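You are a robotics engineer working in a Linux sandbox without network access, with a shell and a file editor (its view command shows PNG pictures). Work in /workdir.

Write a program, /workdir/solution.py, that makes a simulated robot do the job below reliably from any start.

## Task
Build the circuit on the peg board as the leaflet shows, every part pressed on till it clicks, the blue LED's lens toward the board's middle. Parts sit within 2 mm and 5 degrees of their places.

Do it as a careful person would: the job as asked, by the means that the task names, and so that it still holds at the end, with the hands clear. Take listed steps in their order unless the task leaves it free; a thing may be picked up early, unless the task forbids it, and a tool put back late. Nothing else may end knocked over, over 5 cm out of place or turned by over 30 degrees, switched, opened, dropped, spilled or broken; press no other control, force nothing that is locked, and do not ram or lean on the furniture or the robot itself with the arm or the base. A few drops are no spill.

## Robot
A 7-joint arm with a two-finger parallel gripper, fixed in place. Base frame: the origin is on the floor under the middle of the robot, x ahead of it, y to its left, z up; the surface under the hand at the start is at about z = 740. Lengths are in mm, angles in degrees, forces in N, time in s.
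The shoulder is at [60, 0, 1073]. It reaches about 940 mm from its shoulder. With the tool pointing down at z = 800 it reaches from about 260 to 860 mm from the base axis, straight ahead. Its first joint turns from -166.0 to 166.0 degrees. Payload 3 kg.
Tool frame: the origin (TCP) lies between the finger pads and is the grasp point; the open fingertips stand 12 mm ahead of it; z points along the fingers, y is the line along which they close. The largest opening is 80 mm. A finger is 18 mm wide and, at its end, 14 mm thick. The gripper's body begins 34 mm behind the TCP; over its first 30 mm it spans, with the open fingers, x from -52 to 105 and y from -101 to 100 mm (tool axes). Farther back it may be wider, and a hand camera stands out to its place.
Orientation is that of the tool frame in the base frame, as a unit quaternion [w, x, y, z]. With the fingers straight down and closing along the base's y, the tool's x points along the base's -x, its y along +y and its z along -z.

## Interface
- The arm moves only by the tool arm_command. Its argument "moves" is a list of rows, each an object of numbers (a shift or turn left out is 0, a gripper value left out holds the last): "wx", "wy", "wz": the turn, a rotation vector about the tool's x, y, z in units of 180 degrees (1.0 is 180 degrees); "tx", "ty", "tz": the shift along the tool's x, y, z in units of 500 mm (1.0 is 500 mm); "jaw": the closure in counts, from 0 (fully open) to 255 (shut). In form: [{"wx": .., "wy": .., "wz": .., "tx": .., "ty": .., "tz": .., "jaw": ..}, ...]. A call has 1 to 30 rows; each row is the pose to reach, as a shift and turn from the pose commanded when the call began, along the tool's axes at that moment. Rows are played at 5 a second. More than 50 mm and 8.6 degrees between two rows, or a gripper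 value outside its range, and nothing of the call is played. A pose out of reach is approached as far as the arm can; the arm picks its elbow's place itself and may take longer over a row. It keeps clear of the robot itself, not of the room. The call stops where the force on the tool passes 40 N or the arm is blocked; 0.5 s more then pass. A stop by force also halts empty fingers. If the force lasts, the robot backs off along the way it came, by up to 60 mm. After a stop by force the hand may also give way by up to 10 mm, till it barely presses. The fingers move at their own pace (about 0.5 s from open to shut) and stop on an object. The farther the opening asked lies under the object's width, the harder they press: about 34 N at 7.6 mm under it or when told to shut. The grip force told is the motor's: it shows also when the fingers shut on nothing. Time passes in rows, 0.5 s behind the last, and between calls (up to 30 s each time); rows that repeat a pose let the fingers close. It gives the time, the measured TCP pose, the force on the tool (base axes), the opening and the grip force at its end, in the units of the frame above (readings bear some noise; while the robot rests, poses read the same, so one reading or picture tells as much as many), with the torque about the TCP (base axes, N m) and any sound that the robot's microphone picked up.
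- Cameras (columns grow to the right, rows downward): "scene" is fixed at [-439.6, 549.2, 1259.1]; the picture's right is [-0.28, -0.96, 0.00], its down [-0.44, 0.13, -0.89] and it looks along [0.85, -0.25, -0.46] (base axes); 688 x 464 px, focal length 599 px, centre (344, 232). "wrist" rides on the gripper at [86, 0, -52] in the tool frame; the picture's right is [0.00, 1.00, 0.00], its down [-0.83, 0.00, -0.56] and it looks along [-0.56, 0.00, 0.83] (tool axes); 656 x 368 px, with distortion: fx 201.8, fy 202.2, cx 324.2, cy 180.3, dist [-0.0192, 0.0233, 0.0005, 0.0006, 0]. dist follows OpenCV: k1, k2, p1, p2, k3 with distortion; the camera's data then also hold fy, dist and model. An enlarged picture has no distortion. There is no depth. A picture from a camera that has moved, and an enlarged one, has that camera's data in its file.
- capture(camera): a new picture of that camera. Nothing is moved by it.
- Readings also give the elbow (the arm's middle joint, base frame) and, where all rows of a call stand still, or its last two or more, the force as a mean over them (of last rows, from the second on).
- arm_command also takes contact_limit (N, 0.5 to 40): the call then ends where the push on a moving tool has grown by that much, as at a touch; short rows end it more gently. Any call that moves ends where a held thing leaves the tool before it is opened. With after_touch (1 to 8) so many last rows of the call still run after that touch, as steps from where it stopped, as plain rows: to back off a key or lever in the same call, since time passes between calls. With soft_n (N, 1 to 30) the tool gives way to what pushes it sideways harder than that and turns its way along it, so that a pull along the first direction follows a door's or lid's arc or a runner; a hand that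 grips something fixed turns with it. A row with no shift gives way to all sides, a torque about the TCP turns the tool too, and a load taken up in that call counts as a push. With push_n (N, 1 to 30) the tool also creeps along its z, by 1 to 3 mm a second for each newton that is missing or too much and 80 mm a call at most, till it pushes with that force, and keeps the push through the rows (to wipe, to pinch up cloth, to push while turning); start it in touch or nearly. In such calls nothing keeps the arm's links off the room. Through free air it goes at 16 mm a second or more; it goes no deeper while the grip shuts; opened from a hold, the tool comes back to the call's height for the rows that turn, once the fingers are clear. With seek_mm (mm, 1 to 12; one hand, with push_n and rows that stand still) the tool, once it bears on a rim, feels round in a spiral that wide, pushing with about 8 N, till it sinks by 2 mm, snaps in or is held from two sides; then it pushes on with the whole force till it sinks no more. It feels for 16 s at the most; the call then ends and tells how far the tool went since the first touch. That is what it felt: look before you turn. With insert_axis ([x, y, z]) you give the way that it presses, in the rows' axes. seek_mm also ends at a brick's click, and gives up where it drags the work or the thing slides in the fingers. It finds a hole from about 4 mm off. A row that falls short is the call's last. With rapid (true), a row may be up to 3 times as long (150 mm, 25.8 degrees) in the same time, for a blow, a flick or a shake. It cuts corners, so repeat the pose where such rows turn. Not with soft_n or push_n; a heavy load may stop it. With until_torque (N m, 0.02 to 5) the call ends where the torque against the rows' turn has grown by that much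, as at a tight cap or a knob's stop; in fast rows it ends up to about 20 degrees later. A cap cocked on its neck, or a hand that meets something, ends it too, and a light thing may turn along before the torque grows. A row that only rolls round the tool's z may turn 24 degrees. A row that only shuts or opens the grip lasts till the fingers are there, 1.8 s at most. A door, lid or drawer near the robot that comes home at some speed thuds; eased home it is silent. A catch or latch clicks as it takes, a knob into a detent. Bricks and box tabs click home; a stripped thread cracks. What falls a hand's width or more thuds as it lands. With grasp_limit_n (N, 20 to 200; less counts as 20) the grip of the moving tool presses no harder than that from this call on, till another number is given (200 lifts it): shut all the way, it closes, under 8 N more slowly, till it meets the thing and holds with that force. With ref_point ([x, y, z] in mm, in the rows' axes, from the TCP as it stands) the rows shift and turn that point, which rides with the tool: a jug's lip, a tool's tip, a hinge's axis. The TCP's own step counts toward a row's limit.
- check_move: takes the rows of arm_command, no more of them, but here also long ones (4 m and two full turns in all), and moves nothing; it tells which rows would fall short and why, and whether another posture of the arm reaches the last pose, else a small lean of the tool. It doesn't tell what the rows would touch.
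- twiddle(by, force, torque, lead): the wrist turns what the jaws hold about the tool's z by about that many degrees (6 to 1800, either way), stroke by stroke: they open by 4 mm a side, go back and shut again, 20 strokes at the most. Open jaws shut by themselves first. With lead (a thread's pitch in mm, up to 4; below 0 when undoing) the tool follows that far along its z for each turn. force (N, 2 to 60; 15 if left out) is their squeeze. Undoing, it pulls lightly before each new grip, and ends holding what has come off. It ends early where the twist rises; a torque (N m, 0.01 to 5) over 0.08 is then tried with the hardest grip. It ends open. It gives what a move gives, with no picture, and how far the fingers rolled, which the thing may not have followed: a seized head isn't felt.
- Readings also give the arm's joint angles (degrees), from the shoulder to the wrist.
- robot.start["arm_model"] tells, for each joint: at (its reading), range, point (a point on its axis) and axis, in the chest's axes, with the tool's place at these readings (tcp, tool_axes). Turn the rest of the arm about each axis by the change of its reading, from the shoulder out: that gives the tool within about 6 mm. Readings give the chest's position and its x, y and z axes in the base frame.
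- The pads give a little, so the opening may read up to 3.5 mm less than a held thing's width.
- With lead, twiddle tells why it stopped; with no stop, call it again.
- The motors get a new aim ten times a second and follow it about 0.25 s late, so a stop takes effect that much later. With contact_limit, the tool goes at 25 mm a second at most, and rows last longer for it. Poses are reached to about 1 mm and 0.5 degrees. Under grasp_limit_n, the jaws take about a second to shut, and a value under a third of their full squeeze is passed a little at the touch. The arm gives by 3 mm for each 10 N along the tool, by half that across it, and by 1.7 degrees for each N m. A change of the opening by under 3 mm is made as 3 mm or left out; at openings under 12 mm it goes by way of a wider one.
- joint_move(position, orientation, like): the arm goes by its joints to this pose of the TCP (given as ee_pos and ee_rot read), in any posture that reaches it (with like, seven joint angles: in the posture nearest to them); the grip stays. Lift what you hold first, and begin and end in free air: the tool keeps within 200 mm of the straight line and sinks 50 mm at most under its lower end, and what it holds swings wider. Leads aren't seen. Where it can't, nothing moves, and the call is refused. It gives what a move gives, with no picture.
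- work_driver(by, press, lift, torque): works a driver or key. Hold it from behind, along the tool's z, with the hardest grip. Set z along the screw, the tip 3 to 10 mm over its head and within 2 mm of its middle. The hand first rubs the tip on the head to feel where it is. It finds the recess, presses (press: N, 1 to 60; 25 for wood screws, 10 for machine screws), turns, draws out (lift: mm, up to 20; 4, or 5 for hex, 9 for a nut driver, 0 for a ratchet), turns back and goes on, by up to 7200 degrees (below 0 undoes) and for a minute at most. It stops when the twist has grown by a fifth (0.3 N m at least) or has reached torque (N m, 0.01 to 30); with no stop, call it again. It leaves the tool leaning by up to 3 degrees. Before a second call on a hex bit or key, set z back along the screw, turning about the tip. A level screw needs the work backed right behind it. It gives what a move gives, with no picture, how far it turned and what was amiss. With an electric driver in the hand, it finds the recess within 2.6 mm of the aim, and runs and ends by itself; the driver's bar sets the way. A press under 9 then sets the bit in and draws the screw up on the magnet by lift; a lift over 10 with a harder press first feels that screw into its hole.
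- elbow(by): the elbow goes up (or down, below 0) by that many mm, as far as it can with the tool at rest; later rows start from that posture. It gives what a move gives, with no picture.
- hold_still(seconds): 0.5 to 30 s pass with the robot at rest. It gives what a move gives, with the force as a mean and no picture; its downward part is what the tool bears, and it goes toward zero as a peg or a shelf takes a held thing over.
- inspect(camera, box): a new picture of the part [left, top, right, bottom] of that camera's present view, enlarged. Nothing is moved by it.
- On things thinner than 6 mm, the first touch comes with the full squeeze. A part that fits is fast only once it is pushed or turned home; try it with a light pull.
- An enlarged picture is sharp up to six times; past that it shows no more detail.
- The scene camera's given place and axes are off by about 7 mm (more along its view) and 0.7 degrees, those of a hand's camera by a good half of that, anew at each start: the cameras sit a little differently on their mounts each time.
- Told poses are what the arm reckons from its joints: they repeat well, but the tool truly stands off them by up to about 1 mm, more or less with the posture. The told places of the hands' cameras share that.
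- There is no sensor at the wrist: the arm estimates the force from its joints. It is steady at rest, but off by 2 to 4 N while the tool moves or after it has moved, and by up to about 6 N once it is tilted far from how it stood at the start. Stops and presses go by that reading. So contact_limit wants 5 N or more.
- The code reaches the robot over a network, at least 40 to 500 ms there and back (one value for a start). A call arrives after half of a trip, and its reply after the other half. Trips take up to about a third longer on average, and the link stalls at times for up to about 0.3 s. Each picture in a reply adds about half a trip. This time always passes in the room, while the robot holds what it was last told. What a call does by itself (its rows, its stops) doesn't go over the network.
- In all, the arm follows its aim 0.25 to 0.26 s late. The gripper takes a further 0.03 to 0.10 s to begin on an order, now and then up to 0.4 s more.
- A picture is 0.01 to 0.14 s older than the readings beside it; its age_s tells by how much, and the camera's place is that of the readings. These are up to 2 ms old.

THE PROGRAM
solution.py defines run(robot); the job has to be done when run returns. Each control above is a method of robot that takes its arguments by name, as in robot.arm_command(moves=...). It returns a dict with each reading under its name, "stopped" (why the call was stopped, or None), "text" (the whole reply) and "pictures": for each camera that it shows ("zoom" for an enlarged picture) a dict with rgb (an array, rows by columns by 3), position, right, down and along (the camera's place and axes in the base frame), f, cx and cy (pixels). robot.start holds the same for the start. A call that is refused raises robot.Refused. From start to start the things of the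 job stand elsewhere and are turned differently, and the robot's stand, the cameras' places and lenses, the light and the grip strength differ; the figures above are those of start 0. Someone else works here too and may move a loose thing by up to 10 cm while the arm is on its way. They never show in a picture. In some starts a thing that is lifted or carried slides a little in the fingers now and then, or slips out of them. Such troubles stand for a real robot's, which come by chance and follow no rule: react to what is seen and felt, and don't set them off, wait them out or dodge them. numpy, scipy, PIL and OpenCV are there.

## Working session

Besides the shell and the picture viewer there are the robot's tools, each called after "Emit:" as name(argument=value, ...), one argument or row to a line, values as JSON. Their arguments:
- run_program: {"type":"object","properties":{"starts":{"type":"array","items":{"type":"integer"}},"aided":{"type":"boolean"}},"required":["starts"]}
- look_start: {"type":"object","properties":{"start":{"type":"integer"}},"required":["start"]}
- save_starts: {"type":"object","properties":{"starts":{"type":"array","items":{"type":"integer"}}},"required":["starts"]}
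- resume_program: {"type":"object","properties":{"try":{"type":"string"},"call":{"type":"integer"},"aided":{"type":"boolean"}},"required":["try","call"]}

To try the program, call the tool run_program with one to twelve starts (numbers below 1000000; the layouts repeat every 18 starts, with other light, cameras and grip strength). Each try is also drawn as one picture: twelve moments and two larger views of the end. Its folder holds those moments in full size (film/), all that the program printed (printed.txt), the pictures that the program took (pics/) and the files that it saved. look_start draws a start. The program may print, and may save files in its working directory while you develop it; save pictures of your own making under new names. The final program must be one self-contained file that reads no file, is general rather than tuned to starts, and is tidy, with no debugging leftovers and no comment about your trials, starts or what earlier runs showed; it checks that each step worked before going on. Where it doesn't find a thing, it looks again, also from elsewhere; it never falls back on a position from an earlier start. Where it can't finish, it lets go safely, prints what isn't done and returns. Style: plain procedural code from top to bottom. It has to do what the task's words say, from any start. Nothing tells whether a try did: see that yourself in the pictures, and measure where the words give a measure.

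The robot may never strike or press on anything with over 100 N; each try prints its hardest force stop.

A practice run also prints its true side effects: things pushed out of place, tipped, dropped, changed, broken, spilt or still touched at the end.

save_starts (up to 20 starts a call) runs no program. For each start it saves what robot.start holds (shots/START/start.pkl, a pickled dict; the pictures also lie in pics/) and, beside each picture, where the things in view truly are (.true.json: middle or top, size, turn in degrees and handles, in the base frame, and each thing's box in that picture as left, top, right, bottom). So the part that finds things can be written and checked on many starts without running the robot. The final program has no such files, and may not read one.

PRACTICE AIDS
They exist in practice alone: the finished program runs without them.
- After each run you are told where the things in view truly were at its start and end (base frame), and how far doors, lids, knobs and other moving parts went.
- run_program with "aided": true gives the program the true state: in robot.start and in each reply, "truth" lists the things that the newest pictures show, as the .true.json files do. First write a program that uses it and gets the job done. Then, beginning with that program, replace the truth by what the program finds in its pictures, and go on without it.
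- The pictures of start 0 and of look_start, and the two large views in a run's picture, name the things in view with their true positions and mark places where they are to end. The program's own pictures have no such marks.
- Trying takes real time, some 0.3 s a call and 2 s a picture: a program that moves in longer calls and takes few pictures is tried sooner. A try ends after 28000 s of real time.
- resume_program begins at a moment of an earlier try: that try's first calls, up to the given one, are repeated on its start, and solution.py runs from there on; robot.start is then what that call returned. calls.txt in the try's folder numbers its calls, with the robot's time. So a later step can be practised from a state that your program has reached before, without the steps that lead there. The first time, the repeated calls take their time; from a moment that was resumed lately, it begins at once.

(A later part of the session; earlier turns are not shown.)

```bash
cd /workdir && ls && cat mk.sh && wc -l src/* && cat src/a_geom.py src/b_shapes.py src/c_arm.py
```

```text
an1.py
an2.py
an3.py
an4.py
an5.py
an6.py
an7.py
base.py
cal0.pkl
data.py
dev.py
exp1.py
exp2.py
exp3.py
lib.py
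mk.sh
mod0.py
pics
runs
sheet.py
shots
solution.py
src
start0
t1.py
t2.py
t3.py
t4.py
t5.py
t6.py
view
vis.py
#!/bin/bash
cd /workdir
cat src/[a-y]*.py dev.py > lib.py
[ -n "$1" ] && cat lib.py $1 > solution.py
true
   66 src/a_geom.py
  105 src/b_shapes.py
  125 src/c_arm.py
  155 src/d_pics.py
   81 src/e_board.py
  103 src/f_table.py
   42 src/g_travel.py
    8 src/y_job.py
  685 total
"""Builds the press-stud circuit of the leaflet on the peg board.

The hand camera is calibrated on the board. Then the parts are fetched level by level: each is
measured where it lies, laid flat first if it cannot be taken as it is, measured again in the
fingers over its place, seated, pressed till it snaps, and checked. Lengths are in mm, angles in
degrees, poses are 4 x 4 matrices in the robot's base frame.
"""
from itertools import product
from types import SimpleNamespace

import cv2
import numpy as np
from numpy.linalg import inv, norm
from scipy.optimize import least_squares
from scipy.spatial import ConvexHull
from scipy.spatial.transform import Rotation

# ---------------------------------------------------------------- poses


def pose(position=(0, 0, 0), rotation=None):
    T = np.eye(4)
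    T[:3, 3] = position
    if rotation is not None:
        T[:3, :3] = rotation
    return T


def step(v):
    """Pose from a shift and a rotation vector."""
    return pose(v[:3], cv2.Rodrigues(np.radians(np.array(v[3:6], float)))[0])


def unstep(T):
    return np.r_[T[:3, 3], Rotation.from_matrix(T[:3, :3]).as_rotvec(degrees=True)]


def turn(axis, angle):
    return step(np.r_[0, 0, 0, angle * np.eye(3)["xyz".index(axis)]])


def lift(height):
    return pose((0, 0, height))


def apply(T, points):
    return np.asarray(points, float) @ T[:3, :3].T + T[:3, 3]


def unit(v):
    return v / (norm(v, axis=-1, keepdims=True) + 1e-9)


def heading(v):
    return float(np.degrees(np.arctan2(v[1], v[0])))


def angle_between(a, b):
    return float(np.degrees(np.arctan2(norm(np.cross(a, b)), np.dot(a, b))))


def tilt_of(T):
    return angle_between(T[:3, 2], (0, 0, 1))


DOWN = turn("y", 180)


# ---------------------------------------------------------------- shapes
# A solid is convex. An edge sample lies between two faces and shows where just one of them faces
# the camera; its tint weighs the picture's channels so that the inner side reads higher.

EDGE = np.dtype([("at", float, 3), ("along", float, 3), ("out", float, 3), ("faces", float, (2, 3)),
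                 ("tint", float, 4), ("width", float)])
LIGHT, RED, GREEN, THING = np.array([(1 / 3, 1 / 3, 1 / 3, 0), (1, 0, 0, 0), (0, 1, 0, 0), (0, 0, 0, 1)])


def rectangle(hx, hy, x=0.0, y=0.0):
    return np.array([(hx, -hy), (hx, hy), (-hx, hy), (-hx, -hy)]) + np.array((x, y), float)


def octagon(hx, hy, cut, x=0.0, y=0.0):
    half = np.array([(hx, cut - hy), (hx, hy - cut), (hx - cut, hy), (cut - hx, hy)])
    return np.vstack([half, -half]) + np.array((x, y), float)


def circle(r, x=0.0, y=0.0, sides=16):
    angles = np.arange(sides) * 2 * np.pi / sides
    return np.stack([x + r * np.cos(angles), y + r * np.sin(angles)], 1)


def prism(outline, *heights):
    return np.vstack([np.c_[outline, np.full(len(outline), z)] for z in heights])


def spaced(a, b, gap):
    count = max(1, round(norm(b - a) / gap))
    return a + np.outer((np.arange(count) + 0.5) / count, b - a)


def marks(outline, z, tint, width=0.0, gap=2.0):
    """Samples along a printed outline (anticlockwise) or stroke; width makes it a drawn line."""
    corners = prism(np.asarray(outline, float), z)
    pairs = zip(corners, np.roll(corners, -1, 0)) if len(corners) > 2 else [corners]
    return np.array([(at, unit(b - a), np.cross(unit(b - a), (0, 0, 1)), ((0, 0, 1), (0, 0, -1)), tint, width)
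                     for a, b in pairs for at in spaced(a, b, gap)], EDGE)


def solid(*corners):
    """The convex hull of the corners, with samples along its edges."""
    hull = ConvexHull(np.vstack(corners))
    gap, rows = max(3.0, np.ptp(hull.points, axis=0).max() / 50), []
    for i, j in ((i, j) for i, row in enumerate(hull.neighbors) for j in row if i < j):
        faces = hull.equations[[i, j], :3]
        if faces[0] @ faces[1] < 0.999:
            a, b = hull.points[np.intersect1d(hull.simplices[i], hull.simplices[j])]
            rows += [(at, unit(b - a), unit(faces.sum(0)), faces, THING, 0) for at in spaced(a, b, gap)]
    edges, corners = np.array(rows, EDGE), hull.points[hull.vertices]
    return SimpleNamespace(corners=corners, points=np.vstack([corners, edges["at"]]), edges=edges,
                           planes=np.unique(hull.equations.round(4), axis=0))


def placed(T, solids):
    back = inv(T)
    return [SimpleNamespace(corners=apply(T, s.corners), points=apply(T, s.points), planes=s.planes @ back)
            for s in solids]


def crossings(solids, points, eye):
    """Whether the solids lie before, and behind, each point as seen from the eye."""
    planes = np.vstack([s.planes for s in solids])
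    firsts = np.cumsum([0] + [len(s.planes) for s in solids[:-1]])
    height = points @ planes[:, :3].T + planes[:, 3] + 0.1
    rate = (eye - points) @ planes[:, :3].T + 1e-9
    enter = np.maximum.reduceat(np.where(rate < 0, -height / rate, -np.inf), firsts, 1)
    leave = np.minimum.reduceat(np.where(rate > 0, -height / rate, np.inf), firsts, 1)
    return ((enter < leave) & (leave > 0) & (enter < 1)).any(1), ((enter < leave) & (enter < 0)).any(1)


def outside(s, points):
    """How far the points lie outside a solid; below zero inside it."""
    return (np.atleast_2d(points) @ s.planes[:, :3].T + s.planes[:, 3]).max(1)


def clearance(these, those, enough=10.0):
    """The least distance between two sets of solids, as far as it is under enough."""
    low, high = np.array([s.corners.min(0) for s in those]), np.array([s.corners.max(0) for s in those])
    for s in these:
        for k in np.flatnonzero(((low < s.corners.max(0) + enough) & (high > s.corners.min(0) - enough)).all(1)):
            enough = min(enough, outside(those[k], s.points).min(), outside(s, those[k].points).min())
            if enough < 0:
                return enough
    return enough


# ---------------------------------------------------------------- the hand

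MOUNT = pose((86.2, 0, -52.4)) @ turn("y", -34.2) @ turn("z", 90)
FINGER = [solid(prism(rectangle(8.2, 7, 0, 7), 12), prism(rectangle(9, 7.5, 0, 7.5), -7)),
          solid(prism(rectangle(9, 3.8, 0, 11.2), -6), prism(rectangle(10.5, 6.3, 0, 20.3), -23)),
          solid(prism(rectangle(10.5, 7.8, 0, 18.8), -22, -35))]
BODY = [solid(prism(rectangle(22, 101), -34, -107)),
        solid(prism(rectangle(53, 45), -45, -107)),
        solid(prism(rectangle(33, 32, 63), -48), prism(rectangle(39, 32, 69), -67, -107)),
        solid(prism(circle(46), -107), prism(circle(62), -170, -270))]
STRAIGHTEST_ELBOW = 33.0


def fingers(T, opening):
    finger = pose((0, opening / 2, 0))
    return placed(T @ finger, FINGER) + placed(T @ turn("z", 180) @ finger, FINGER)


# ---------------------------------------------------------------- the arm


def told_pose(reading):
    w, x, y, z = reading["ee_rot"]
    return pose(reading["ee_pos"], Rotation.from_quat([x, y, z, w]).as_matrix())


def tool_pose(job):
    """Where the tool is, in the frame that the hand camera measures in."""
    return pose(-job.shift) @ told_pose(job.reading)


def azimuth(job, point):
    return heading(np.asarray(point)[:2] - job.shoulder[:2])


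def radius(job, point):
    return float(norm(np.asarray(point)[:2] - job.shoulder[:2]))


def lean_and_twist(job, T):
    """A tool orientation as a lean from straight down, and a twist within the wrist's range."""
    axis = np.cross((0, 0, -1), T[:3, 2])
    lean = axis / max(norm(axis), 1e-9) * angle_between((0, 0, -1), T[:3, 2])
    upright = inv(step(np.r_[0, 0, 0, lean])) @ T @ DOWN
    facing = azimuth(job, T[:3, 3])
    return lean, facing + (heading(upright[:3, 0]) - facing + 135) % 360 - 135


def line(job, A, B, stride=45.0):
    """Poses from A (left out) to B, spaced as the arm's rows may be."""
    (lean_a, twist_a), (lean_b, twist_b) = lean_and_twist(job, A), lean_and_twist(job, B)
    turned = norm(lean_b - lean_a) + abs(twist_b - twist_a)
    count = max(1, int(np.ceil(max(norm(B[:3, 3] - A[:3, 3]) / stride, turned / min(8.0, stride)))))
    poses = []
    for f in np.arange(1, count + 1) / count:
        place = (1 - f) * A[:3, 3] + f * B[:3, 3]
        lean, twist = (1 - f) * lean_a + f * lean_b, (1 - f) * twist_a + f * twist_b
        poses.append(step(np.r_[place, lean]) @ turn("z", twist) @ DOWN)
    return poses


def aim_of(job):
    return pose(-job.shift) @ job.aim


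def play(job, poses, opening=None, pressing=False, **options):
    """Runs the tool through poses. False if the arm was stopped or fell short."""
    job.heard = ""
    for first in range(0, len(poses), 21):
        chunk = [pose(job.shift) @ T for T in poses[first:first + 21]]
        rows = []
        for T in chunk:
            v = unstep(inv(job.aim) @ T) / (500, 500, 500, 180, 180, 180)
            rows.append(dict(zip(("tx", "ty", "tz", "wx", "wy", "wz"), map(float, v))))
            if opening is not None:
                rows[-1]["jaw"] = int(np.clip(round(255 * (1 - opening / 80)), 0, 255))
        job.reading = job.robot.arm_command(moves=rows, **options)
        job.heard += str(job.reading.get("heard", ""))
        job.aim = chunk[-1]
        miss = unstep(inv(job.aim) @ told_pose(job.reading))
        short = not pressing and (norm(miss[:3]) > 3.5 or norm(miss[3:]) > 2)
        if job.reading["stopped"] or short:
            job.aim = told_pose(job.reading)
            return False
    return True


def move(job, T, opening=None, stride=45.0, **options):
    return play(job, line(job, aim_of(job), T, stride) + [T], opening, **options)


def settle(job, T, stride=10.0, within=0.35):
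    """Moves to T and trims away the error that the joints' friction leaves."""
    goal = T
    for _ in range(4):
        if not move(job, goal, stride=stride):
            return False
        miss = T[:3, 3] - tool_pose(job)[:3, 3]
        if norm(miss[:2]) < within and abs(miss[2]) < 0.6:
            break
        goal = pose(0.8 * miss) @ goal
    return True


def set_jaws(job, opening, **options):
    play(job, [aim_of(job)] * 3, opening, pressing=True, **options)


def arm_pose(job, joints):
    """The tool's pose at these joint angles, and each joint's axis and a point on it."""
    model = job.arm_model
    T, axes, points = pose(job.chest), [], []
    for angle, at, point, axis in zip(joints, model["at"], model["point"], model["axis"]):
        axes.append(T[:3, :3] @ axis)
        points.append(apply(T, point))
        R = cv2.Rodrigues(np.radians(angle - at) * np.array(axis))[0]
        T = T @ pose(point - R @ point, R)
    return T @ pose(model["tcp"], np.transpose(model["tool_axes"])), np.array(axes), np.array(points)


def posture(job, T):
    """The wrist's place in an elbow-up posture that reaches T with room to spare, or None."""
    low, high = np.transpose(job.arm_model["range"]) + [[4], [-4]]
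    low[3] = STRAIGHTEST_ELBOW
    facing = azimuth(job, T[:3, 3])
    joints = np.clip([facing, 35, 0, 95, 0, 50, facing - lean_and_twist(job, T)[1]], low, high)
    for _ in range(40):
        now, axes, points = arm_pose(job, joints)
        spin = cv2.Rodrigues(T[:3, :3] @ now[:3, :3].T)[0].ravel()
        error = np.r_[T[:3, 3] - now[:3, 3], 300 * spin]
        if norm(error) < 1:
            return points[5]
        J = np.hstack([np.cross(axes, now[:3, 3] - points), 300 * axes]).T
        push = J.T @ error
        weight = np.where(((joints <= low) & (push < 0)) | ((joints >= high) & (push > 0)), 0.0, 1.0)
        weight[2] *= 0.05
        change = np.degrees(weight * (J.T @ np.linalg.solve((J * weight) @ J.T + 100 * np.eye(6), error)))
        joints = np.clip(joints + change * min(1, 20 / (np.abs(change).max() + 1e-9)), low, high)
        if abs(joints[2]) > 25:
            break
    return None
```

```bash
cd /workdir && cat src/d_pics.py src/e_board.py
```

```text
# ---------------------------------------------------------------- pictures


def view_of(picture):
    """A picture with its camera; a fourth channel is kept for telling things from background."""
    axes = np.stack([picture["right"], picture["down"], picture["along"]], 1)
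    told = pose(picture["position"], Rotation.from_matrix(axes).as_matrix())
    image = np.dstack([picture["rgb"], np.zeros(picture["rgb"].shape[:2])]).astype(np.float32)
    return SimpleNamespace(told=told, pose=told, f=picture["f"], image=image,
                           centre=np.array([picture["cx"], picture["cy"]]) - 0.5,
                           clear=np.ones(image.shape[:2], np.float32))


def pixels(view, points, T=np.eye(4)):
    """Where points, given in the frame T, appear in the view."""
    q = apply(inv(view.pose) @ T, points)
    return view.centre + view.f * q[..., :2] / np.maximum(q[..., 2:], 1.0)


def sample(image, at, border=cv2.BORDER_REPLICATE):
    at = np.clip(at, -9999, 9999).astype(np.float32)
    return cv2.remap(image, at[..., 0], at[..., 1], cv2.INTER_LINEAR, borderMode=border)


def covered(view, solids, grow=0):
    """The pixels that these solids cover."""
    mask = np.zeros(view.clear.shape, np.uint8)
    for s in solids:
        if apply(inv(view.pose), s.corners)[:, 2].min() > 1:
            corners = np.round(4 * pixels(view, s.corners)).astype(np.int32)
            cv2.fillConvexPoly(mask, cv2.convexHull(corners), 1, shift=2)
    return cv2.dilate(mask, np.ones((2 * grow + 1,) * 2, np.uint8)) > 0


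def look(job, points, zoom=6.0):
    """An enlarged hand-camera picture that just holds the given points."""
    lens = job.robot.start["pictures"]["wrist"]
    size = np.array(lens["rgb"].shape[1::-1])
    q = apply(inv(tool_pose(job) @ MOUNT @ job.correction), points)
    at = (lens["cx"], lens["cy"]) + lens["f"] * q[:, :2] / np.maximum(q[:, 2:], 20.0)
    low, high = np.clip(at.min(0), 0, size), np.clip(at.max(0), 0, size)
    half = size / 2 * np.clip(((high - low) / size).max(), 1 / zoom, 1)
    middle = np.clip((low + high) / 2, half, size - half)
    box = [int(round(x)) for x in (*(middle - half), *(middle + half))]
    view = view_of(job.robot.inspect(camera="wrist", box=box)["pictures"]["zoom"])
    view.pose = view.told @ job.correction
    view.tool = view.told @ inv(MOUNT)
    view.opening = job.reading["opening"]
    view.clear[covered(view, fingers(view.tool, view.opening), round(view.f / 130))] = 0
    view.clear[max(0, int(pixels(view, (24, 0, -32), view.tool)[1])):] = 0
    job.shift = np.array(job.reading["ee_pos"]) - view.tool[:3, 3]
    return view


def camera_at(job, target, distance, twist, slant, aside=0.0):
    """The tool pose that sets the camera so far from the target, its sight so far off the vertical."""
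    facing = turn("z", azimuth(job, target) + twist)
    eye = np.asarray(target) + apply(facing @ turn("y", -slant), (0, aside, distance))
    tool = facing @ turn("y", np.clip(18 - slant, -20, 20)) @ DOWN
    return pose(eye - apply(tool, MOUNT[:3, 3])) @ tool


def top_view(view, frame, half, scale):
    """The view laid out on the plane of a frame (columns along x, rows along y), and where it is valid."""
    x, y = np.meshgrid(*(np.arange(int(2 * n * scale)) / scale - n for n in half))
    ground = np.stack([x, y, np.zeros_like(x)], -1)
    at = pixels(view, ground, frame)
    ahead = apply(inv(view.pose) @ frame, ground)[..., 2] > 30
    return sample(view.image, at), ahead & (sample(view.clear, at, cv2.BORDER_CONSTANT) > 0.99)


def stencil(polygon, angle, scale):
    """A polygon, turned by angle, drawn as an averaging kernel."""
    half = int(np.ceil(norm(polygon, axis=1).max() * scale)) + 1
    kernel = np.zeros((2 * half + 1,) * 2, np.uint8)
    corners = half + scale * polygon @ turn("z", angle)[:2, :2].T
    cv2.fillConvexPoly(kernel, np.round(16 * corners).astype(np.int32), 255, cv2.LINE_AA, 4)
    return kernel.astype(np.float32) / kernel.sum()


def peak(score, frame, half, scale, angle):
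    """The best value of a map over a top view, and the pose that it stands for."""
    row, column = np.unravel_index(np.argmax(score), score.shape)
    return score[row, column], frame @ pose((column / scale - half[0], row / scale - half[1], 0)) @ turn("z", angle)


# ---------------------------------------------------------------- fitting a model to pictures


def sightings(view, model, T, reach):
    """Seeks the model's visible edges within reach of where the pose T puts them.

    Gives the model points that were found, the normal (camera axes) of the plane of sight that
    each should lie in, their pixels per mm, and how many were sought.
    """
    seen_from = inv(T) @ view.pose
    edges, eye = model.edges, seen_from[:3, 3]
    facing = np.einsum("nij,nj->ni", edges["faces"], eye - edges["at"])
    edges = edges[(facing.prod(1) < 0) & ((edges["tint"][:, 3] > 0) | (facing[:, 0] > 0))]
    at = pixels(view, edges["at"], T)
    if len(edges):
        before, behind = crossings(model.solids, edges["at"], eye)
        clear = sample(view.clear, at[None], cv2.BORDER_CONSTANT)[0] > 0.99
        keep = clear & ~before & ~(behind & (edges["tint"][:, 3] > 0))
        edges, at = edges[keep], at[keep]
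    if not len(edges):
        return np.zeros((0, 3)), np.zeros((0, 3)), np.zeros(0), 0
    along = unit(pixels(view, edges["at"] + 0.1 * edges["along"], T) - at)
    normal = along[:, ::-1] * (1, -1)
    spread = (normal * (pixels(view, edges["at"] + 0.1 * edges["out"], T) - at)).sum(1) * 10
    normal *= np.where(spread < 0, -1, 1)[:, None]
    scale = view.f / np.maximum(apply(inv(seen_from), edges["at"])[:, 2], 1)
    span = np.maximum(reach * scale, 1.5)
    ramp = np.linspace(-1, 1, 2 * int(np.clip(1.5 * np.median(span), 4, 30)) + 1)
    drawn = edges["width"][:, None] > 0
    apart = np.maximum(np.where(drawn[:, 0], 1.6, 1.0), np.maximum(edges["width"] * np.abs(spread) * 0.9, span / 20))

    def profile(side):
        where = at[:, None] + (np.outer(span, ramp) + side * apart[:, None])[..., None] * normal[:, None]
        colours = sum(sample(view.image, where + k * along[:, None]) for k in (-0.8, 0.8)) / 2
        return np.einsum("nkc,nc->nk", colours, edges["tint"])

    inner, middle, outer = profile(-1), profile(0), profile(1)
    response = np.where(drawn, middle - (inner + outer) / 2, inner - outer)
    strength = (response - drawn * np.abs(inner - outer) / 4) / (np.abs(middle).mean(1, keepdims=True) + 20)
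    crest = (response >= np.roll(response, 1, 1)) & (response >= np.roll(response, -1, 1)) & (np.abs(ramp) < 1)
    merit = crest * (strength > 0.06) * np.minimum(strength, 0.3 + 0.2 * strength) * (1 - 0.4 * ramp ** 2)
    rows, best = np.arange(len(edges)), np.clip(np.argmax(merit, 1), 1, len(ramp) - 2)
    left, top, right = (response[rows, best + k] for k in (-1, 0, 1))
    between = np.clip(0.5 * (left - right) / np.minimum(left - 2 * top + right, -1e-6), -0.5, 0.5)
    hit = at + (span * (ramp[best] + between * (ramp[1] - ramp[0])))[:, None] * normal
    planes = np.c_[normal, -(normal * (hit - view.centre)).sum(1) / view.f]
    found = merit[rows, best] > 0
    return edges["at"][found], planes[found], scale[found], len(edges)


def fit(views, model, T, reaches, stiffness=(0.1,) * 6):
    """Refines a pose, held to its start by the stiffness. Gives it and the share of edges that agree."""
    start, spring, share = T, np.diag(np.square(stiffness)), 0.0
    for reach in reaches:
        found = [sightings(view, model, T, reach) for view in views]
        points, scale = np.vstack([f[0] for f in found]), np.concatenate([f[2] for f in found])
        if len(points) < 8:
            return T, 0.0
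        planes = np.vstack([np.c_[f[1], np.zeros(len(f[1]))] @ inv(view.pose) for f, view in zip(found, views)])
        for softness in (0.6, 0.3, 0.2):
            local = planes @ T
            miss = scale * ((local[:, :3] * points).sum(1) + local[:, 3])
            J = scale[:, None] * np.c_[local[:, :3], np.radians(np.cross(points, local[:, :3]))]
            weighted = J.T / (1 + (miss / np.maximum(0.4, softness * reach * scale)) ** 2)
            T = T @ step(-np.linalg.solve(weighted @ J + spring, weighted @ miss + spring @ unstep(inv(start) @ T)))
        share = (np.abs(miss) < np.maximum(0.7, 0.4 * scale)).sum() / sum(f[3] for f in found)
    return T, share


# ---------------------------------------------------------------- the board
# Its frame lies in the middle of the printed sheet, x toward column 9 and y toward row P.

SHEET = 12.9  # the printed sheet over the table
BATTERY_OUTLINE = rectangle(32.4, 40.05, -90.47)


def peg(name):
    return np.array([28 * (int(name[1]) - 4.5), 28 * (3 - "PQRSTUV".index(name[0])), 0.0])


def board_model():
    edges = [marks(rectangle(145, 103), 0.1, LIGHT, gap=4), marks(BATTERY_OUTLINE, 0, -LIGHT, 0.7, 3)]
    for a, b in (("P2", "Q2"), ("U2", "V2"), ("P4", "P9"), ("V4", "V9"), ("R5", "T5"), ("R7", "T7"), ("R9", "T9")):
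        half = np.abs(peg(a) - peg(b))[:2] / 2
        outline = octagon(*(half + np.where(half > 0, 8.54, 8.0)), 4.11, *(peg(a) + peg(b))[:2] / 2)
        edges.append(marks(outline, 0, -LIGHT, 0.7, 3))
    return SimpleNamespace(edges=np.concatenate(edges), solids=[solid(prism(rectangle(155, 113), -0.3, -SHEET))])


BOARD = board_model()


def spot_board(view, frame, half, scale):
    """A rough pose of the board in one view: a light sheet with a dark rim on all four sides."""
    image, valid = top_view(view, frame, half, scale)
    shade = np.log(image @ LIGHT.astype(np.float32) + 10)
    darkest = cv2.erode(shade, np.ones((3, 3)))
    peaks = []
    for angle in range(0, 180, 4):
        sides = []
        for hx, hy, x, y in ((0, 85, 145, 0), (0, 85, -145, 0), (125, 0, 0, 103), (125, 0, 0, -103)):
            def strip(picture, out, width):
                centre = np.array((x, y)) * (1 + out / norm((x, y)))
                return cv2.filter2D(picture, -1, stencil(rectangle(hx or width, hy or width, *centre), angle, scale))
            sides.append(strip(shade, -14, 8) - strip(darkest, 5, 3))
        seen = cv2.filter2D(valid.astype(np.float32), -1, stencil(rectangle(150, 108), angle, scale))
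        peaks.append(peak((np.min(sides, 0) + np.mean(sides, 0)) * (seen > 0.8), frame, half, scale, angle))
    return max(peaks, key=lambda p: p[0])[1]


def find_board(job):
    """Sets the board's pose from the hand camera, looking where the scene camera suggests and then around."""
    table = lift(740 + SHEET)
    hint = spot_board(view_of(job.robot.start["pictures"]["scene"]), pose((300, 0, 0)) @ table, (700, 950), 0.25)
    around = [apply(table @ turn("z", angle), (580, 0, 0)) for angle in (0, 40, -40, 80, -80)]
    for target in [hint[:3, 3]] + around:
        if not 330 < radius(job, target) < 850 or not move(job, camera_at(job, target, 380, 0, 20)):
            continue
        view = look(job, prism(circle(270, *target[:2]), target[2]))
        rough = spot_board(view, pose(target), (380, 380), 0.4)
        move(job, camera_at(job, rough[:3, 3], 300, 0, 15))
        view = look(job, apply(rough, prism(rectangle(175, 135), 0)))
        fits = [fit([view], BOARD, rough @ turn("z", flip), (14, 10, 6, 3, 2, 1, 1)) for flip in (0, 180)]
        job.board, share = max(fits, key=lambda f: f[1])
        if share > 0.6:
            return [view]
    return []


def calibrate(job, views):
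    """Finds the camera's true place on the hand, and the board's, from several sides."""
    for distance, twist, slant in ((190, -70, 25), (190, 0, 45), (190, 80, 10), (190, 150, 5), (180, 0, -5)):
        tool = camera_at(job, job.board[:3, 3], distance, twist, slant)
        if posture(job, tool) is not None and move(job, tool):
            views.append(look(job, apply(job.board, prism(rectangle(150, 108), 0))))
    poses = [fit([view], BOARD, job.board, (10, 6, 3, 1.5, 0.8)) for view in views]
    found = [(view, sightings(view, BOARD, T, 0.8)) for view, (T, share) in zip(views, poses) if share > 0.5]

    def misses(x):
        rows = [x[6:] * (0.5, 0.5, 0.5, 2, 2, 2)]
        for view, (points, planes, scale, _) in found:
            rows.append(scale * (planes * apply(inv(view.told @ step(x[6:])) @ job.board @ step(x[:6]), points)).sum(1))
        return np.concatenate(rows)

    x = least_squares(misses, least_squares(misses, np.zeros(12)).x, loss="cauchy", f_scale=0.7).x
    job.board, job.correction = job.board @ step(x[:6]), step(x[6:])
    job.table = job.board[2, 3] - SHEET
    return len(found) >= 3
```

```bash
cd /workdir && cat src/f_table.py src/g_travel.py src/y_job.py dev.py data.py exp3.py
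```

```text
# ---------------------------------------------------------------- the table

MAT = 6.0
LEAFLET = SimpleNamespace(edges=marks(rectangle(210, 148.5, 0, 148.5), 0, LIGHT, gap=8),
                          solids=[solid(prism(rectangle(210, 148.5, 0, 148.5), -0.3, -4))])
SPAN = (720, 400)


def hue_of(rgb):
    """Colour without brightness."""
    shares = rgb[..., :3] + 4
    return 3 * shares / shares.sum(-1, keepdims=True)


def usual(colours):
    """The colour that most of these pixels have."""
    some = colours[::1 + len(colours) // 400]
    near = norm(some[:, None] - some, axis=2) < 0.08
    return np.median(some[near[np.argmax(near.sum(1))]], 0)


def on_plan(job, mask, scale):
    """The points of the table for which a mask over its plan is set."""
    return apply(job.plan, np.c_[np.argwhere(mask)[:, ::-1] / scale - SPAN, np.zeros(mask.sum())])


def plan_mask(job, solids, scale, grow=0):
    mask = np.zeros((int(2 * SPAN[1] * scale), int(2 * SPAN[0] * scale)), np.uint8)
    for s in solids:
        corners = (apply(inv(job.plan), s.corners)[:, :2] + SPAN) * scale
        cv2.fillConvexPoly(mask, cv2.convexHull(np.round(corners).astype(np.int32)), 1)
    return cv2.dilate(mask, np.ones((2 * round(grow * scale) + 1,) * 2, np.uint8)) > 0


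def find_leaflet(job, views):
    """The leaflet and its stand as a solid: behind the board, a long foot where all views show paper."""
    frame, half, scale = job.plan @ pose((0, 250, 0)), (450, 250), 0.4
    paper = np.min([np.where(valid, cv2.dilate(np.log(image[..., 0] + 10), np.ones((5, 5))), 9)
                    for image, valid in (top_view(view, frame, half, scale) for view in views)], 0)
    paper[paper == 9] = np.median(paper[paper < 9])
    peaks = []
    for angle in range(-44, 45, 2):
        def strip(*shape):
            return cv2.filter2D(paper, -1, stencil(rectangle(*shape), angle, scale))
        inside = np.min([strip(25, 8, x, 10) for x in (-183, -65, 65, 183)], 0)
        outside = np.max([strip(205, 3, 0, -12), strip(6, 10, -228, 0), strip(6, 10, 228, 0)], 0)
        peaks.append(peak(inside - outside, frame, half, scale, angle))
    foot = max(peaks, key=lambda p: p[0])[1] @ pose((0, -7, 5.5)) @ turn("x", 60)
    sheet = fit(views, LEAFLET, foot, (14, 10, 6, 4), (0.1, 3, 0.1, 100, 3, 3))[0]
    corners = apply(sheet, prism(rectangle(212, 150, 0, 148), 0))
    return solid(corners, np.c_[corners[:, :2] - 20 * sheet[:2, 2], np.full(4, job.table)])


def find_grounds(job, view, scale=0.5):
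    """The table top and the mats on it, each as a solid with its colour."""
    view.clear[covered(view, [job.leaflet], 3)] = 0
    image, valid = top_view(view, job.plan @ lift(MAT), SPAN, scale)
    hue = hue_of(cv2.GaussianBlur(image, (0, 0), 1))
    board = placed(job.board, BOARD.solids)
    job.white = usual(hue[valid & plan_mask(job, board, scale)])
    valid &= ~plan_mask(job, board, scale, 6)
    grounds, rest, top = [], valid & plan_mask(job, board, scale, 70), job.table
    for _ in range(3):
        colour = usual(hue[rest])
        alike = valid & (norm(hue - colour, axis=2) < 0.45 * norm(colour - job.white))
        count, labels, sizes, _ = cv2.connectedComponentsWithStats(
            cv2.morphologyEx(alike.astype(np.uint8), cv2.MORPH_OPEN, np.ones((3, 3))), connectivity=4)
        areas = sizes[1:, 4] / scale ** 2
        if count < 2 or areas.max() < 15000:
            break
        keep = 1 + np.flatnonzero(areas > 5000 if not grounds else areas == areas.max())
        points = on_plan(job, np.isin(labels, keep), scale)[:, :2].astype(np.float32)
        outline = cv2.boxPoints(cv2.minAreaRect(points)) if grounds else cv2.convexHull(points)[:, 0]
        grounds.append(SimpleNamespace(solid=solid(prism(outline, top, top - 20)), colour=colour, top=top))
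        if len(grounds) == 1:
            rest = valid & plan_mask(job, [grounds[0].solid], scale) & plan_mask(job, board, scale, 280)
        rest, top = rest & ~alike, job.table + MAT
    return grounds


def look_over_table(job):
    """Wide views from over the board and from either side of it."""
    views = []
    for aside, distance in ((0, 470), (-250, 400), (250, 400)):
        target = apply(job.plan, (aside, -90, 0))
        target[:2] += max(0, 430 - radius(job, target)) * job.plan[:2, 1]
        move(job, camera_at(job, target, distance, 0, 8), 80)
        views.append(look(job, [target], 1))
    return views


def mark_things(job, view):
    """Fills the view's fourth channel with how unlike the table and its mats each pixel is."""
    smooth = cv2.GaussianBlur(view.image, (0, 0), 0.8)
    hue, rim = hue_of(smooth), max(2, round(5 * view.f / (view.pose[2, 3] - job.table)))
    unlike = np.full(view.clear.shape, np.inf)
    for ground in job.grounds:
        off = norm(hue - ground.colour, axis=2) / max(0.14, norm(ground.colour - job.white))
        unlike = np.minimum(unlike, np.where(ground is job.grounds[0] or covered(view, [ground.solid], rim), off, np.inf))
    view.image[..., 3] = 255 * np.clip((unlike - 0.35) / 0.5, 0, 1)
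    view.known = (view.clear > 0) & ~covered(view, [job.leaflet] + placed(job.board, BOARD.solids), rim // 3)


# ---------------------------------------------------------------- getting about


def reachable(job, T):
    wrist = posture(job, T)
    return wrist is not None and wrist[2] > job.table + 95


def scenery(job):
    return [ground.solid for ground in job.grounds] + placed(job.board, BOARD.solids) + [job.leaflet]


def travel(job, T, opening=None, over=70.0):
    """Goes up, across at a height over the table, and down to T, keeping off the leaflet."""
    start = aim_of(job)
    ends = [lift(max(0, job.table + over - P[2, 3])) @ P for P in (start, T)]
    for back in (0, 40, 80, 120, 180):
        inward = [pose(-back * np.append(unit((P[:3, 3] - job.shoulder)[:2]), 0)) @ P for P in ends]
        stops = [start, ends[0], *inward, ends[1], T]
        path = [P for A, B in zip(stops, stops[1:]) if not np.allclose(A, B) for P in line(job, A, B)]
        room = min(8, *(clearance(placed(P, BODY), [job.leaflet]) - 0.1 for P in ends))
        if all(clearance(placed(P, BODY), [job.leaflet]) > room and reachable(job, P) for P in path[:-1]):
            break
    return play(job, path + [T, T], opening)


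def look_from_two_sides(job, target, half):
    """Two close views of a patch of the table, from left and right as far as the arm can get there."""
    patch = apply(pose(target) @ turn("z", azimuth(job, target)), prism(rectangle(*half), 0))
    distance, views = 110 + 0.6 * max(half), []
    sides = (1, -1) if azimuth(job, aim_of(job)[:3, 3]) > azimuth(job, target) else (-1, 1)
    for side in sides:
        for aside, slant in product((0.4, 0.2, 0, -0.2), (12, 25, 38, 50)):
            tool = camera_at(job, target, distance / np.cos(np.radians(slant)) ** 0.7, 0, slant, side * aside * distance)
            if clearance(placed(tool, BODY), [job.leaflet], 16) > 15 and reachable(job, tool):
                travel(job, tool, 80)
                views.append(look(job, patch))
                mark_things(job, views[-1])
                break
    return views


def new_job(robot):
    start = robot.start
    model = {key: np.array(value) for key, value in start["arm_model"].items()}
    chest = np.array(start["chest position"])
    return SimpleNamespace(robot=robot, reading=start, aim=told_pose(start), shift=np.zeros(3), heard="",
                           correction=np.eye(4), arm_model=model, chest=chest, shoulder=chest + (60, 0, 0))


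import pickle as _pickle, time as _time
np.set_printoptions(precision=2, suppress=True, linewidth=200)
def pack(v):
    d = dict(vars(v)); d['image'] = cv2.imencode('.png', v.image[..., :3].astype(np.uint8))[1]; d['clear'] = np.packbits(v.clear > .5)
    return {k: d[k] for k in ('told', 'pose', 'f', 'image', 'centre', 'clear', 'tool', 'opening') if k in d}
def unpack(d):
    v = SimpleNamespace(**d); rgb = cv2.imdecode(v.image, 1); h, w = rgb.shape[:2]
    v.image = np.dstack([rgb, np.zeros((h, w))]).astype(np.float32); v.clear = np.unpackbits(v.clear)[:h*w].reshape(h, w).astype(np.float32); return v
def dump(name, obj): _pickle.dump(obj, open(name + '.pkl', 'wb'))
def bgr(v): return v.image[..., 2::-1].clip(0, 255).astype(np.uint8).copy()
def overlay(v, model, T, im=None, col=(0, 255, 0), up=1):
    im = cv2.resize(bgr(v), None, fx=up, fy=up, interpolation=cv2.INTER_CUBIC) if im is None else im
    e = model.edges; eye = (inv(T) @ v.pose)[:3, 3]
    f = np.einsum("nij,nj->ni", e["faces"], eye - e["at"]); e = e[f.prod(1) < 0]
    e = e[~crossings(model.solids, e['at'], eye)[0]]
    for p in pixels(v, e['at'], T):
        if np.abs(p).max() < 3000: cv2.circle(im, tuple(int(round(16*((x+.5)*up-.5))) for x in p), 12, col, -1, cv2.LINE_AA, 4)
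    return im
from lib import *
import pickle, glob, time as _time
from sheet import sheet
def wide(s):
    d=pickle.load(open(glob.glob(f'runs/0[01][09]_start{s}/wide.pkl')[0],'rb'))
    job=new_job(SimpleNamespace(start=pickle.load(open(f'shots/{s}/start.pkl','rb'))))
    job.board=d['board']; job.correction=d['correction']; job.table=job.board[2,3]-SHEET
    W=[unpack(v) for v in d['wide']]
    if s in (1,9,15):
        r=spot_board(W[0],pose(job.board[:3,3]),(300,300),.4)
        job.board=max([fit(W,BOARD,r@turn('z',f),(14,10,6,3,2,1)) for f in (0,180)],key=lambda f:f[1])[0]
    return job,W,d
def setup(s):
    job,W,d=wide(s)
    job.plan=pose((*job.board[:2,3],job.table))@turn('z',azimuth(job,job.board[:3,3])-90)
    job.leaflet=find_leaflet(job,W); job.grounds=find_grounds(job,W[0])
    return job,W,d


def run(robot):
    t0 = _time.time()
    job = new_job(robot)
    views = find_board(job)
    ok = calibrate(job, views)
    job.plan = pose((*job.board[:2, 3], job.table)) @ turn('z', azimuth(job, job.board[:3, 3]) - 90)
    W = look_over_table(job)
    T, share = fit(W, BOARD, job.board, (3, 2))
    if share < .5:
        print('moved'); find_board(job)
    job.leaflet = find_leaflet(job, W); job.grounds = find_grounds(job, W[0])
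    mark_things(job, W[0])
    sc = .5
    W[0].clear = W[0].known.astype(np.float32)
    im, valid = top_view(W[0], job.plan @ lift(10), SPAN, sc)
    todo = (im[..., 3] > 128) & valid & ~plan_mask(job, [job.leaflet], sc, 6) & (cv2.erode(plan_mask(job, [job.grounds[0].solid], sc).astype(np.uint8), np.ones((9, 9))) > 0)
    todo = cv2.morphologyEx(todo.astype(np.uint8), cv2.MORPH_OPEN, np.ones((4, 4)))
    n, lab, st, cen = cv2.connectedComponentsWithStats(todo)
    P = [apply(job.plan, (*(c / sc - SPAN), 10)) for c, a in zip(cen[1:], st[1:, 4]) if a > 40]
    P.sort(key=lambda p: -azimuth(job, p))
    scans = []
    while P:
        F = inv(pose(P[0]) @ turn('z', azimuth(job, P[0])))
        q = apply(F, P)
        best = max(product((-45, -20, 0, 20, 45), (0, -35, -70)), key=lambda o: (np.abs(q[:, :2] - o) < (50, 75)).all(1).sum())
        got = (np.abs(q[:, :2] - best) < (50, 75)).all(1)
        tg = apply(inv(F), (q[got].min(0) + q[got].max(0)) / 2)
        half = np.ptp(q[got, :2], axis=0) / 2 + 55
        vs = look_from_two_sides(job, tg, half)
        scans.append((tg, half, [pack(v) for v in vs]))
        P = [p for p, g in zip(P, got) if not g]
    st = {k: getattr(job, k) for k in ('board', 'correction', 'table', 'plan', 'leaflet', 'grounds', 'white')}
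    dump('scan', dict(state=st, wide=[pack(v) for v in W], scans=scans))
    print(len(scans), [len(s[2]) for s in scans], 'wall', round(_time.time() - t0))
```

```bash
cd /workdir && cat mod0.py sheet.py && ls runs view && cat runs/011_start6/printed.txt && ls runs/011_start6 && python -c "
import json
print(json.dumps(json.load(open('shots/6/pics/000_scene.true.json')))[:2500])"
```

```text
neg=lambda t:tuple(-x for x in t)
def peg(c,r): return np.array([(c-4.5)*28,(3-r)*28.])
def board_model():
    E=[]
    for c0,r0,c1,r1 in [(2,0,2,1),(2,5,2,6),(4,0,9,0),(4,6,9,6),(5,2,5,4),(7,2,7,4),(9,2,9,4)]:
        a,b=peg(c0,r0),peg(c1,r1); h=np.abs(a-b)/2
        hx,hy=(h[0]+8.54,8) if h[0] else (8,h[1]+8.54)
        E.append(edges(octagon(hx,hy,4.11,(a+b)/2),0,neg(GREY),.7,3))
    E.append(edges(box2(32.4,40.05,(-90.47,0)),0,neg(GREY),.7,3,margin=3))
    E.append(edges(box2(145,103),0.1,GREY,0,4))
    return np.vstack(E)
def link_model(n):
    E=[ring(4.42,(28*(k-(n-1)/2),0),.3,GREEN) for k in range(n)]
    for k in range(n-1):
        for j in(-3,0,3):
            x=28*(k-(n-2)/2)+j
            E.append(edges([(x,-4),(x,4)],0,GREEN,1.,1.5,False))
    return np.vstack(E)
def module_model(ch,line):
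    E=[edges(octagon(37.55,9.75,5.4),0,neg(ch))]
    for s in(-1,1):
        E.append(ring(4.38,(28*s,0),.57,ch))
        E.append(edges([(s*21.41,-7.5),(s*21.41,7.5)],0,line,.6,1.5,False))
    return np.vstack(E)
def fit1(views,T,E,sched=(3,2,1,.6,.4),prior=(.01,)*6):
    T0=T
    for reach in sched:
        m=[match(v,inv(v['T'])@T,E,reach) for v in views]
        def res(x):
            return np.concatenate([((pixels(v,inv(v['T'])@T@step(x),E[st>0,:3])-q[st>0])*n[st>0]).sum(1) for v,(q,n,st) in zip(views,m)]+[unstep(inv(T0)@T@step(x))*prior])
        s=least_squares(res,np.zeros(6),loss='cauchy',f_scale=max(.4,reach)); T=T@step(s.x)
    return T,int((np.abs(s.fun)<.6).sum())
MOUNT=pose([86.2,0,-52.4],np.array([[0,-.827,-.5622],[1,0,0],[0,-.5622,.827]]))
MOUNT[:3,:3]=Rot.from_matrix(MOUNT[:3,:3]).as_matrix()
import sys, cv2, numpy as np, os
def sheet(files, out, cols=2, size=None, label=True):
    ims=[cv2.imread(f) if isinstance(f,str) else f for f in files]
    if size: ims=[cv2.resize(i,(size,int(i.shape[0]*size/i.shape[1])),interpolation=cv2.INTER_AREA) for i in ims]
    h=max(i.shape[0] for i in ims); w=max(i.shape[1] for i in ims)
    rows=(len(ims)+cols-1)//cols
    o=np.zeros((rows*h,cols*w,3),np.uint8)
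    for k,i in enumerate(ims):
        if i.ndim==2: i=cv2.cvtColor(i,cv2.COLOR_GRAY2BGR)
        o[k//cols*h:k//cols*h+i.shape[0],k%cols*w:k%cols*w+i.shape[1]]=i
        if label and isinstance(files[k],str): cv2.putText(o,os.path.basename(files[k])[:-4],(k%cols*w+4,k//cols*h+14),0,0.45,(0,255,255),1)
    cv2.imwrite(out,o)
if __name__=='__main__':
    sheet(sys.argv[4:],sys.argv[1],int(sys.argv[2]),int(sys.argv[3]) or None)
runs:
002_start1
003_start0
004_start0
005_start0
006_start0
007_start0
008_start0
009_start0
009_start1
009_start2
009_start3
009_start4
009_start5
010_start10
010_start11
010_start12
010_start13
010_start14
010_start15
010_start16
010_start17
010_start6
010_start7
010_start8
010_start9
011_start12
011_start13
011_start15
011_start17
011_start6
011_start9

view:
a.png
b.png
c.png
sc0.png
sc1.png
sc2.png
sc_a.png
wr0.png
wr1.png
wr2.png
wr_a.png
9 [2, 2, 2, 2, 2, 2, 2, 2, 2] wall 109
calls.txt
film
film.png
pics
printed.txt
scan.pkl
solution.py
{"time_s": 0.0, "things": [{"name": "peg board", "centre": [417.0, 444.0, 750.0], "size": [310.0, 226.0, 20.0], "yaw": -45.0, "tilt": 0, "foot_top_z": [740.0, 759.0], "box": [189, 238, 409, 327]}, {"name": "battery block", "centre": [241.0, 724.0, 757.0], "size": [78.0, 63.0, 21.0], "yaw": 51.0, "tilt": 0, "foot_top_z": [746.0, 767.0], "box": [74, 317, 155, 354]}, {"name": "six-stud link", "centre": [204.0, 663.0, 751.0], "size": [154.0, 13.0, 10.0], "yaw": -43.0, "tilt": 0, "foot_top_z": [746.0, 756.0], "box": [111, 319, 206, 374]}, {"name": "six-stud link", "centre": [173.0, 633.0, 751.0], "size": [154.0, 13.0, 10.0], "yaw": -45.0, "tilt": 0, "foot_top_z": [746.0, 756.0], "box": [134, 327, 232, 384]}, {"name": "three-stud link", "centre": [106.0, 639.0, 751.0], "size": [70.0, 13.0, 10.0], "yaw": -47.0, "tilt":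 0, "foot_top_z": [746.0, 756.0], "box": [153, 366, 205, 399]}, {"name": "three-stud link", "centre": [64.0, 586.0, 751.0], "size": [70.0, 13.0, 10.0], "yaw": 71.0, "tilt": 0, "foot_top_z": [746.0, 756.0], "box": [197, 388, 264, 403]}, {"name": "three-stud link", "centre": [319.0, 669.0, 751.0], "size": [70.0, 13.0, 10.0], "yaw": -90.0, "tilt": 0, "foot_top_z": [746.0, 756.0], "box": [136, 302, 188, 314]}, {"name": "two-stud link", "centre": [157.0, 482.0, 751.0], "size": [42.0, 13.0, 10.0], "yaw": -131.0, "tilt": 0, "foot_top_z": [746.0, 756.0], "box": [296, 339, 327, 353]}, {"name": "two-stud link", "centre": [183.0, 442.0, 745.0], "size": [42.0, 13.0, 10.0], "yaw": -27.0, "tilt": 0, "foot_top_z": [740.0, 750.0], "box": [330, 329, 346, 347]}, {"name": "two-stud link", "centre": [172.0, 573.0, 751.0], "size": [42.0, 13.0, 10.0], "yaw": -179.0, "tilt": 0, "foot_top_z": [746.0, 756.0], "box": [230, 338, 243, 359]}, {"name": "two-stud link", "centre": [297.0, 591.0, 746.0], "size": [42.0, 13.0, 10.0], "yaw": 49.0, "tilt": 36, "foot_top_z": [738.0, 754.0], "box": [206, 306, 232, 319]}, {"name": "slide switch module", "centre": [654.0, 157.0, 751.0], "size": [78.0, 22.0, 10.0], "yaw": -29.0, "tilt": 0, "foot_top_z": [746.0, 756.0], "box": [413, 218, 429, 230]}, {"name": "fuse module", "centre": [582.0, 72.0, 749.0], "size": [78.0, 22.0, 10.0], "yaw": -38.0, "tilt": 4, "foot_top_z": [741.0, 757.0], "box": [463, 226, 481, 237]}, {"name": "resistor module", "centre": [456.0, 200.0, 749.0], "size": [78.0, 22.0, 10.0], "yaw": -47.0, "tilt": 3, "foot_top_z": [742.0, 757.0], "box": [423, 247, 450, 264]}, {"name": "resistor module", "centre": [599.0, 141.0, 751
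```

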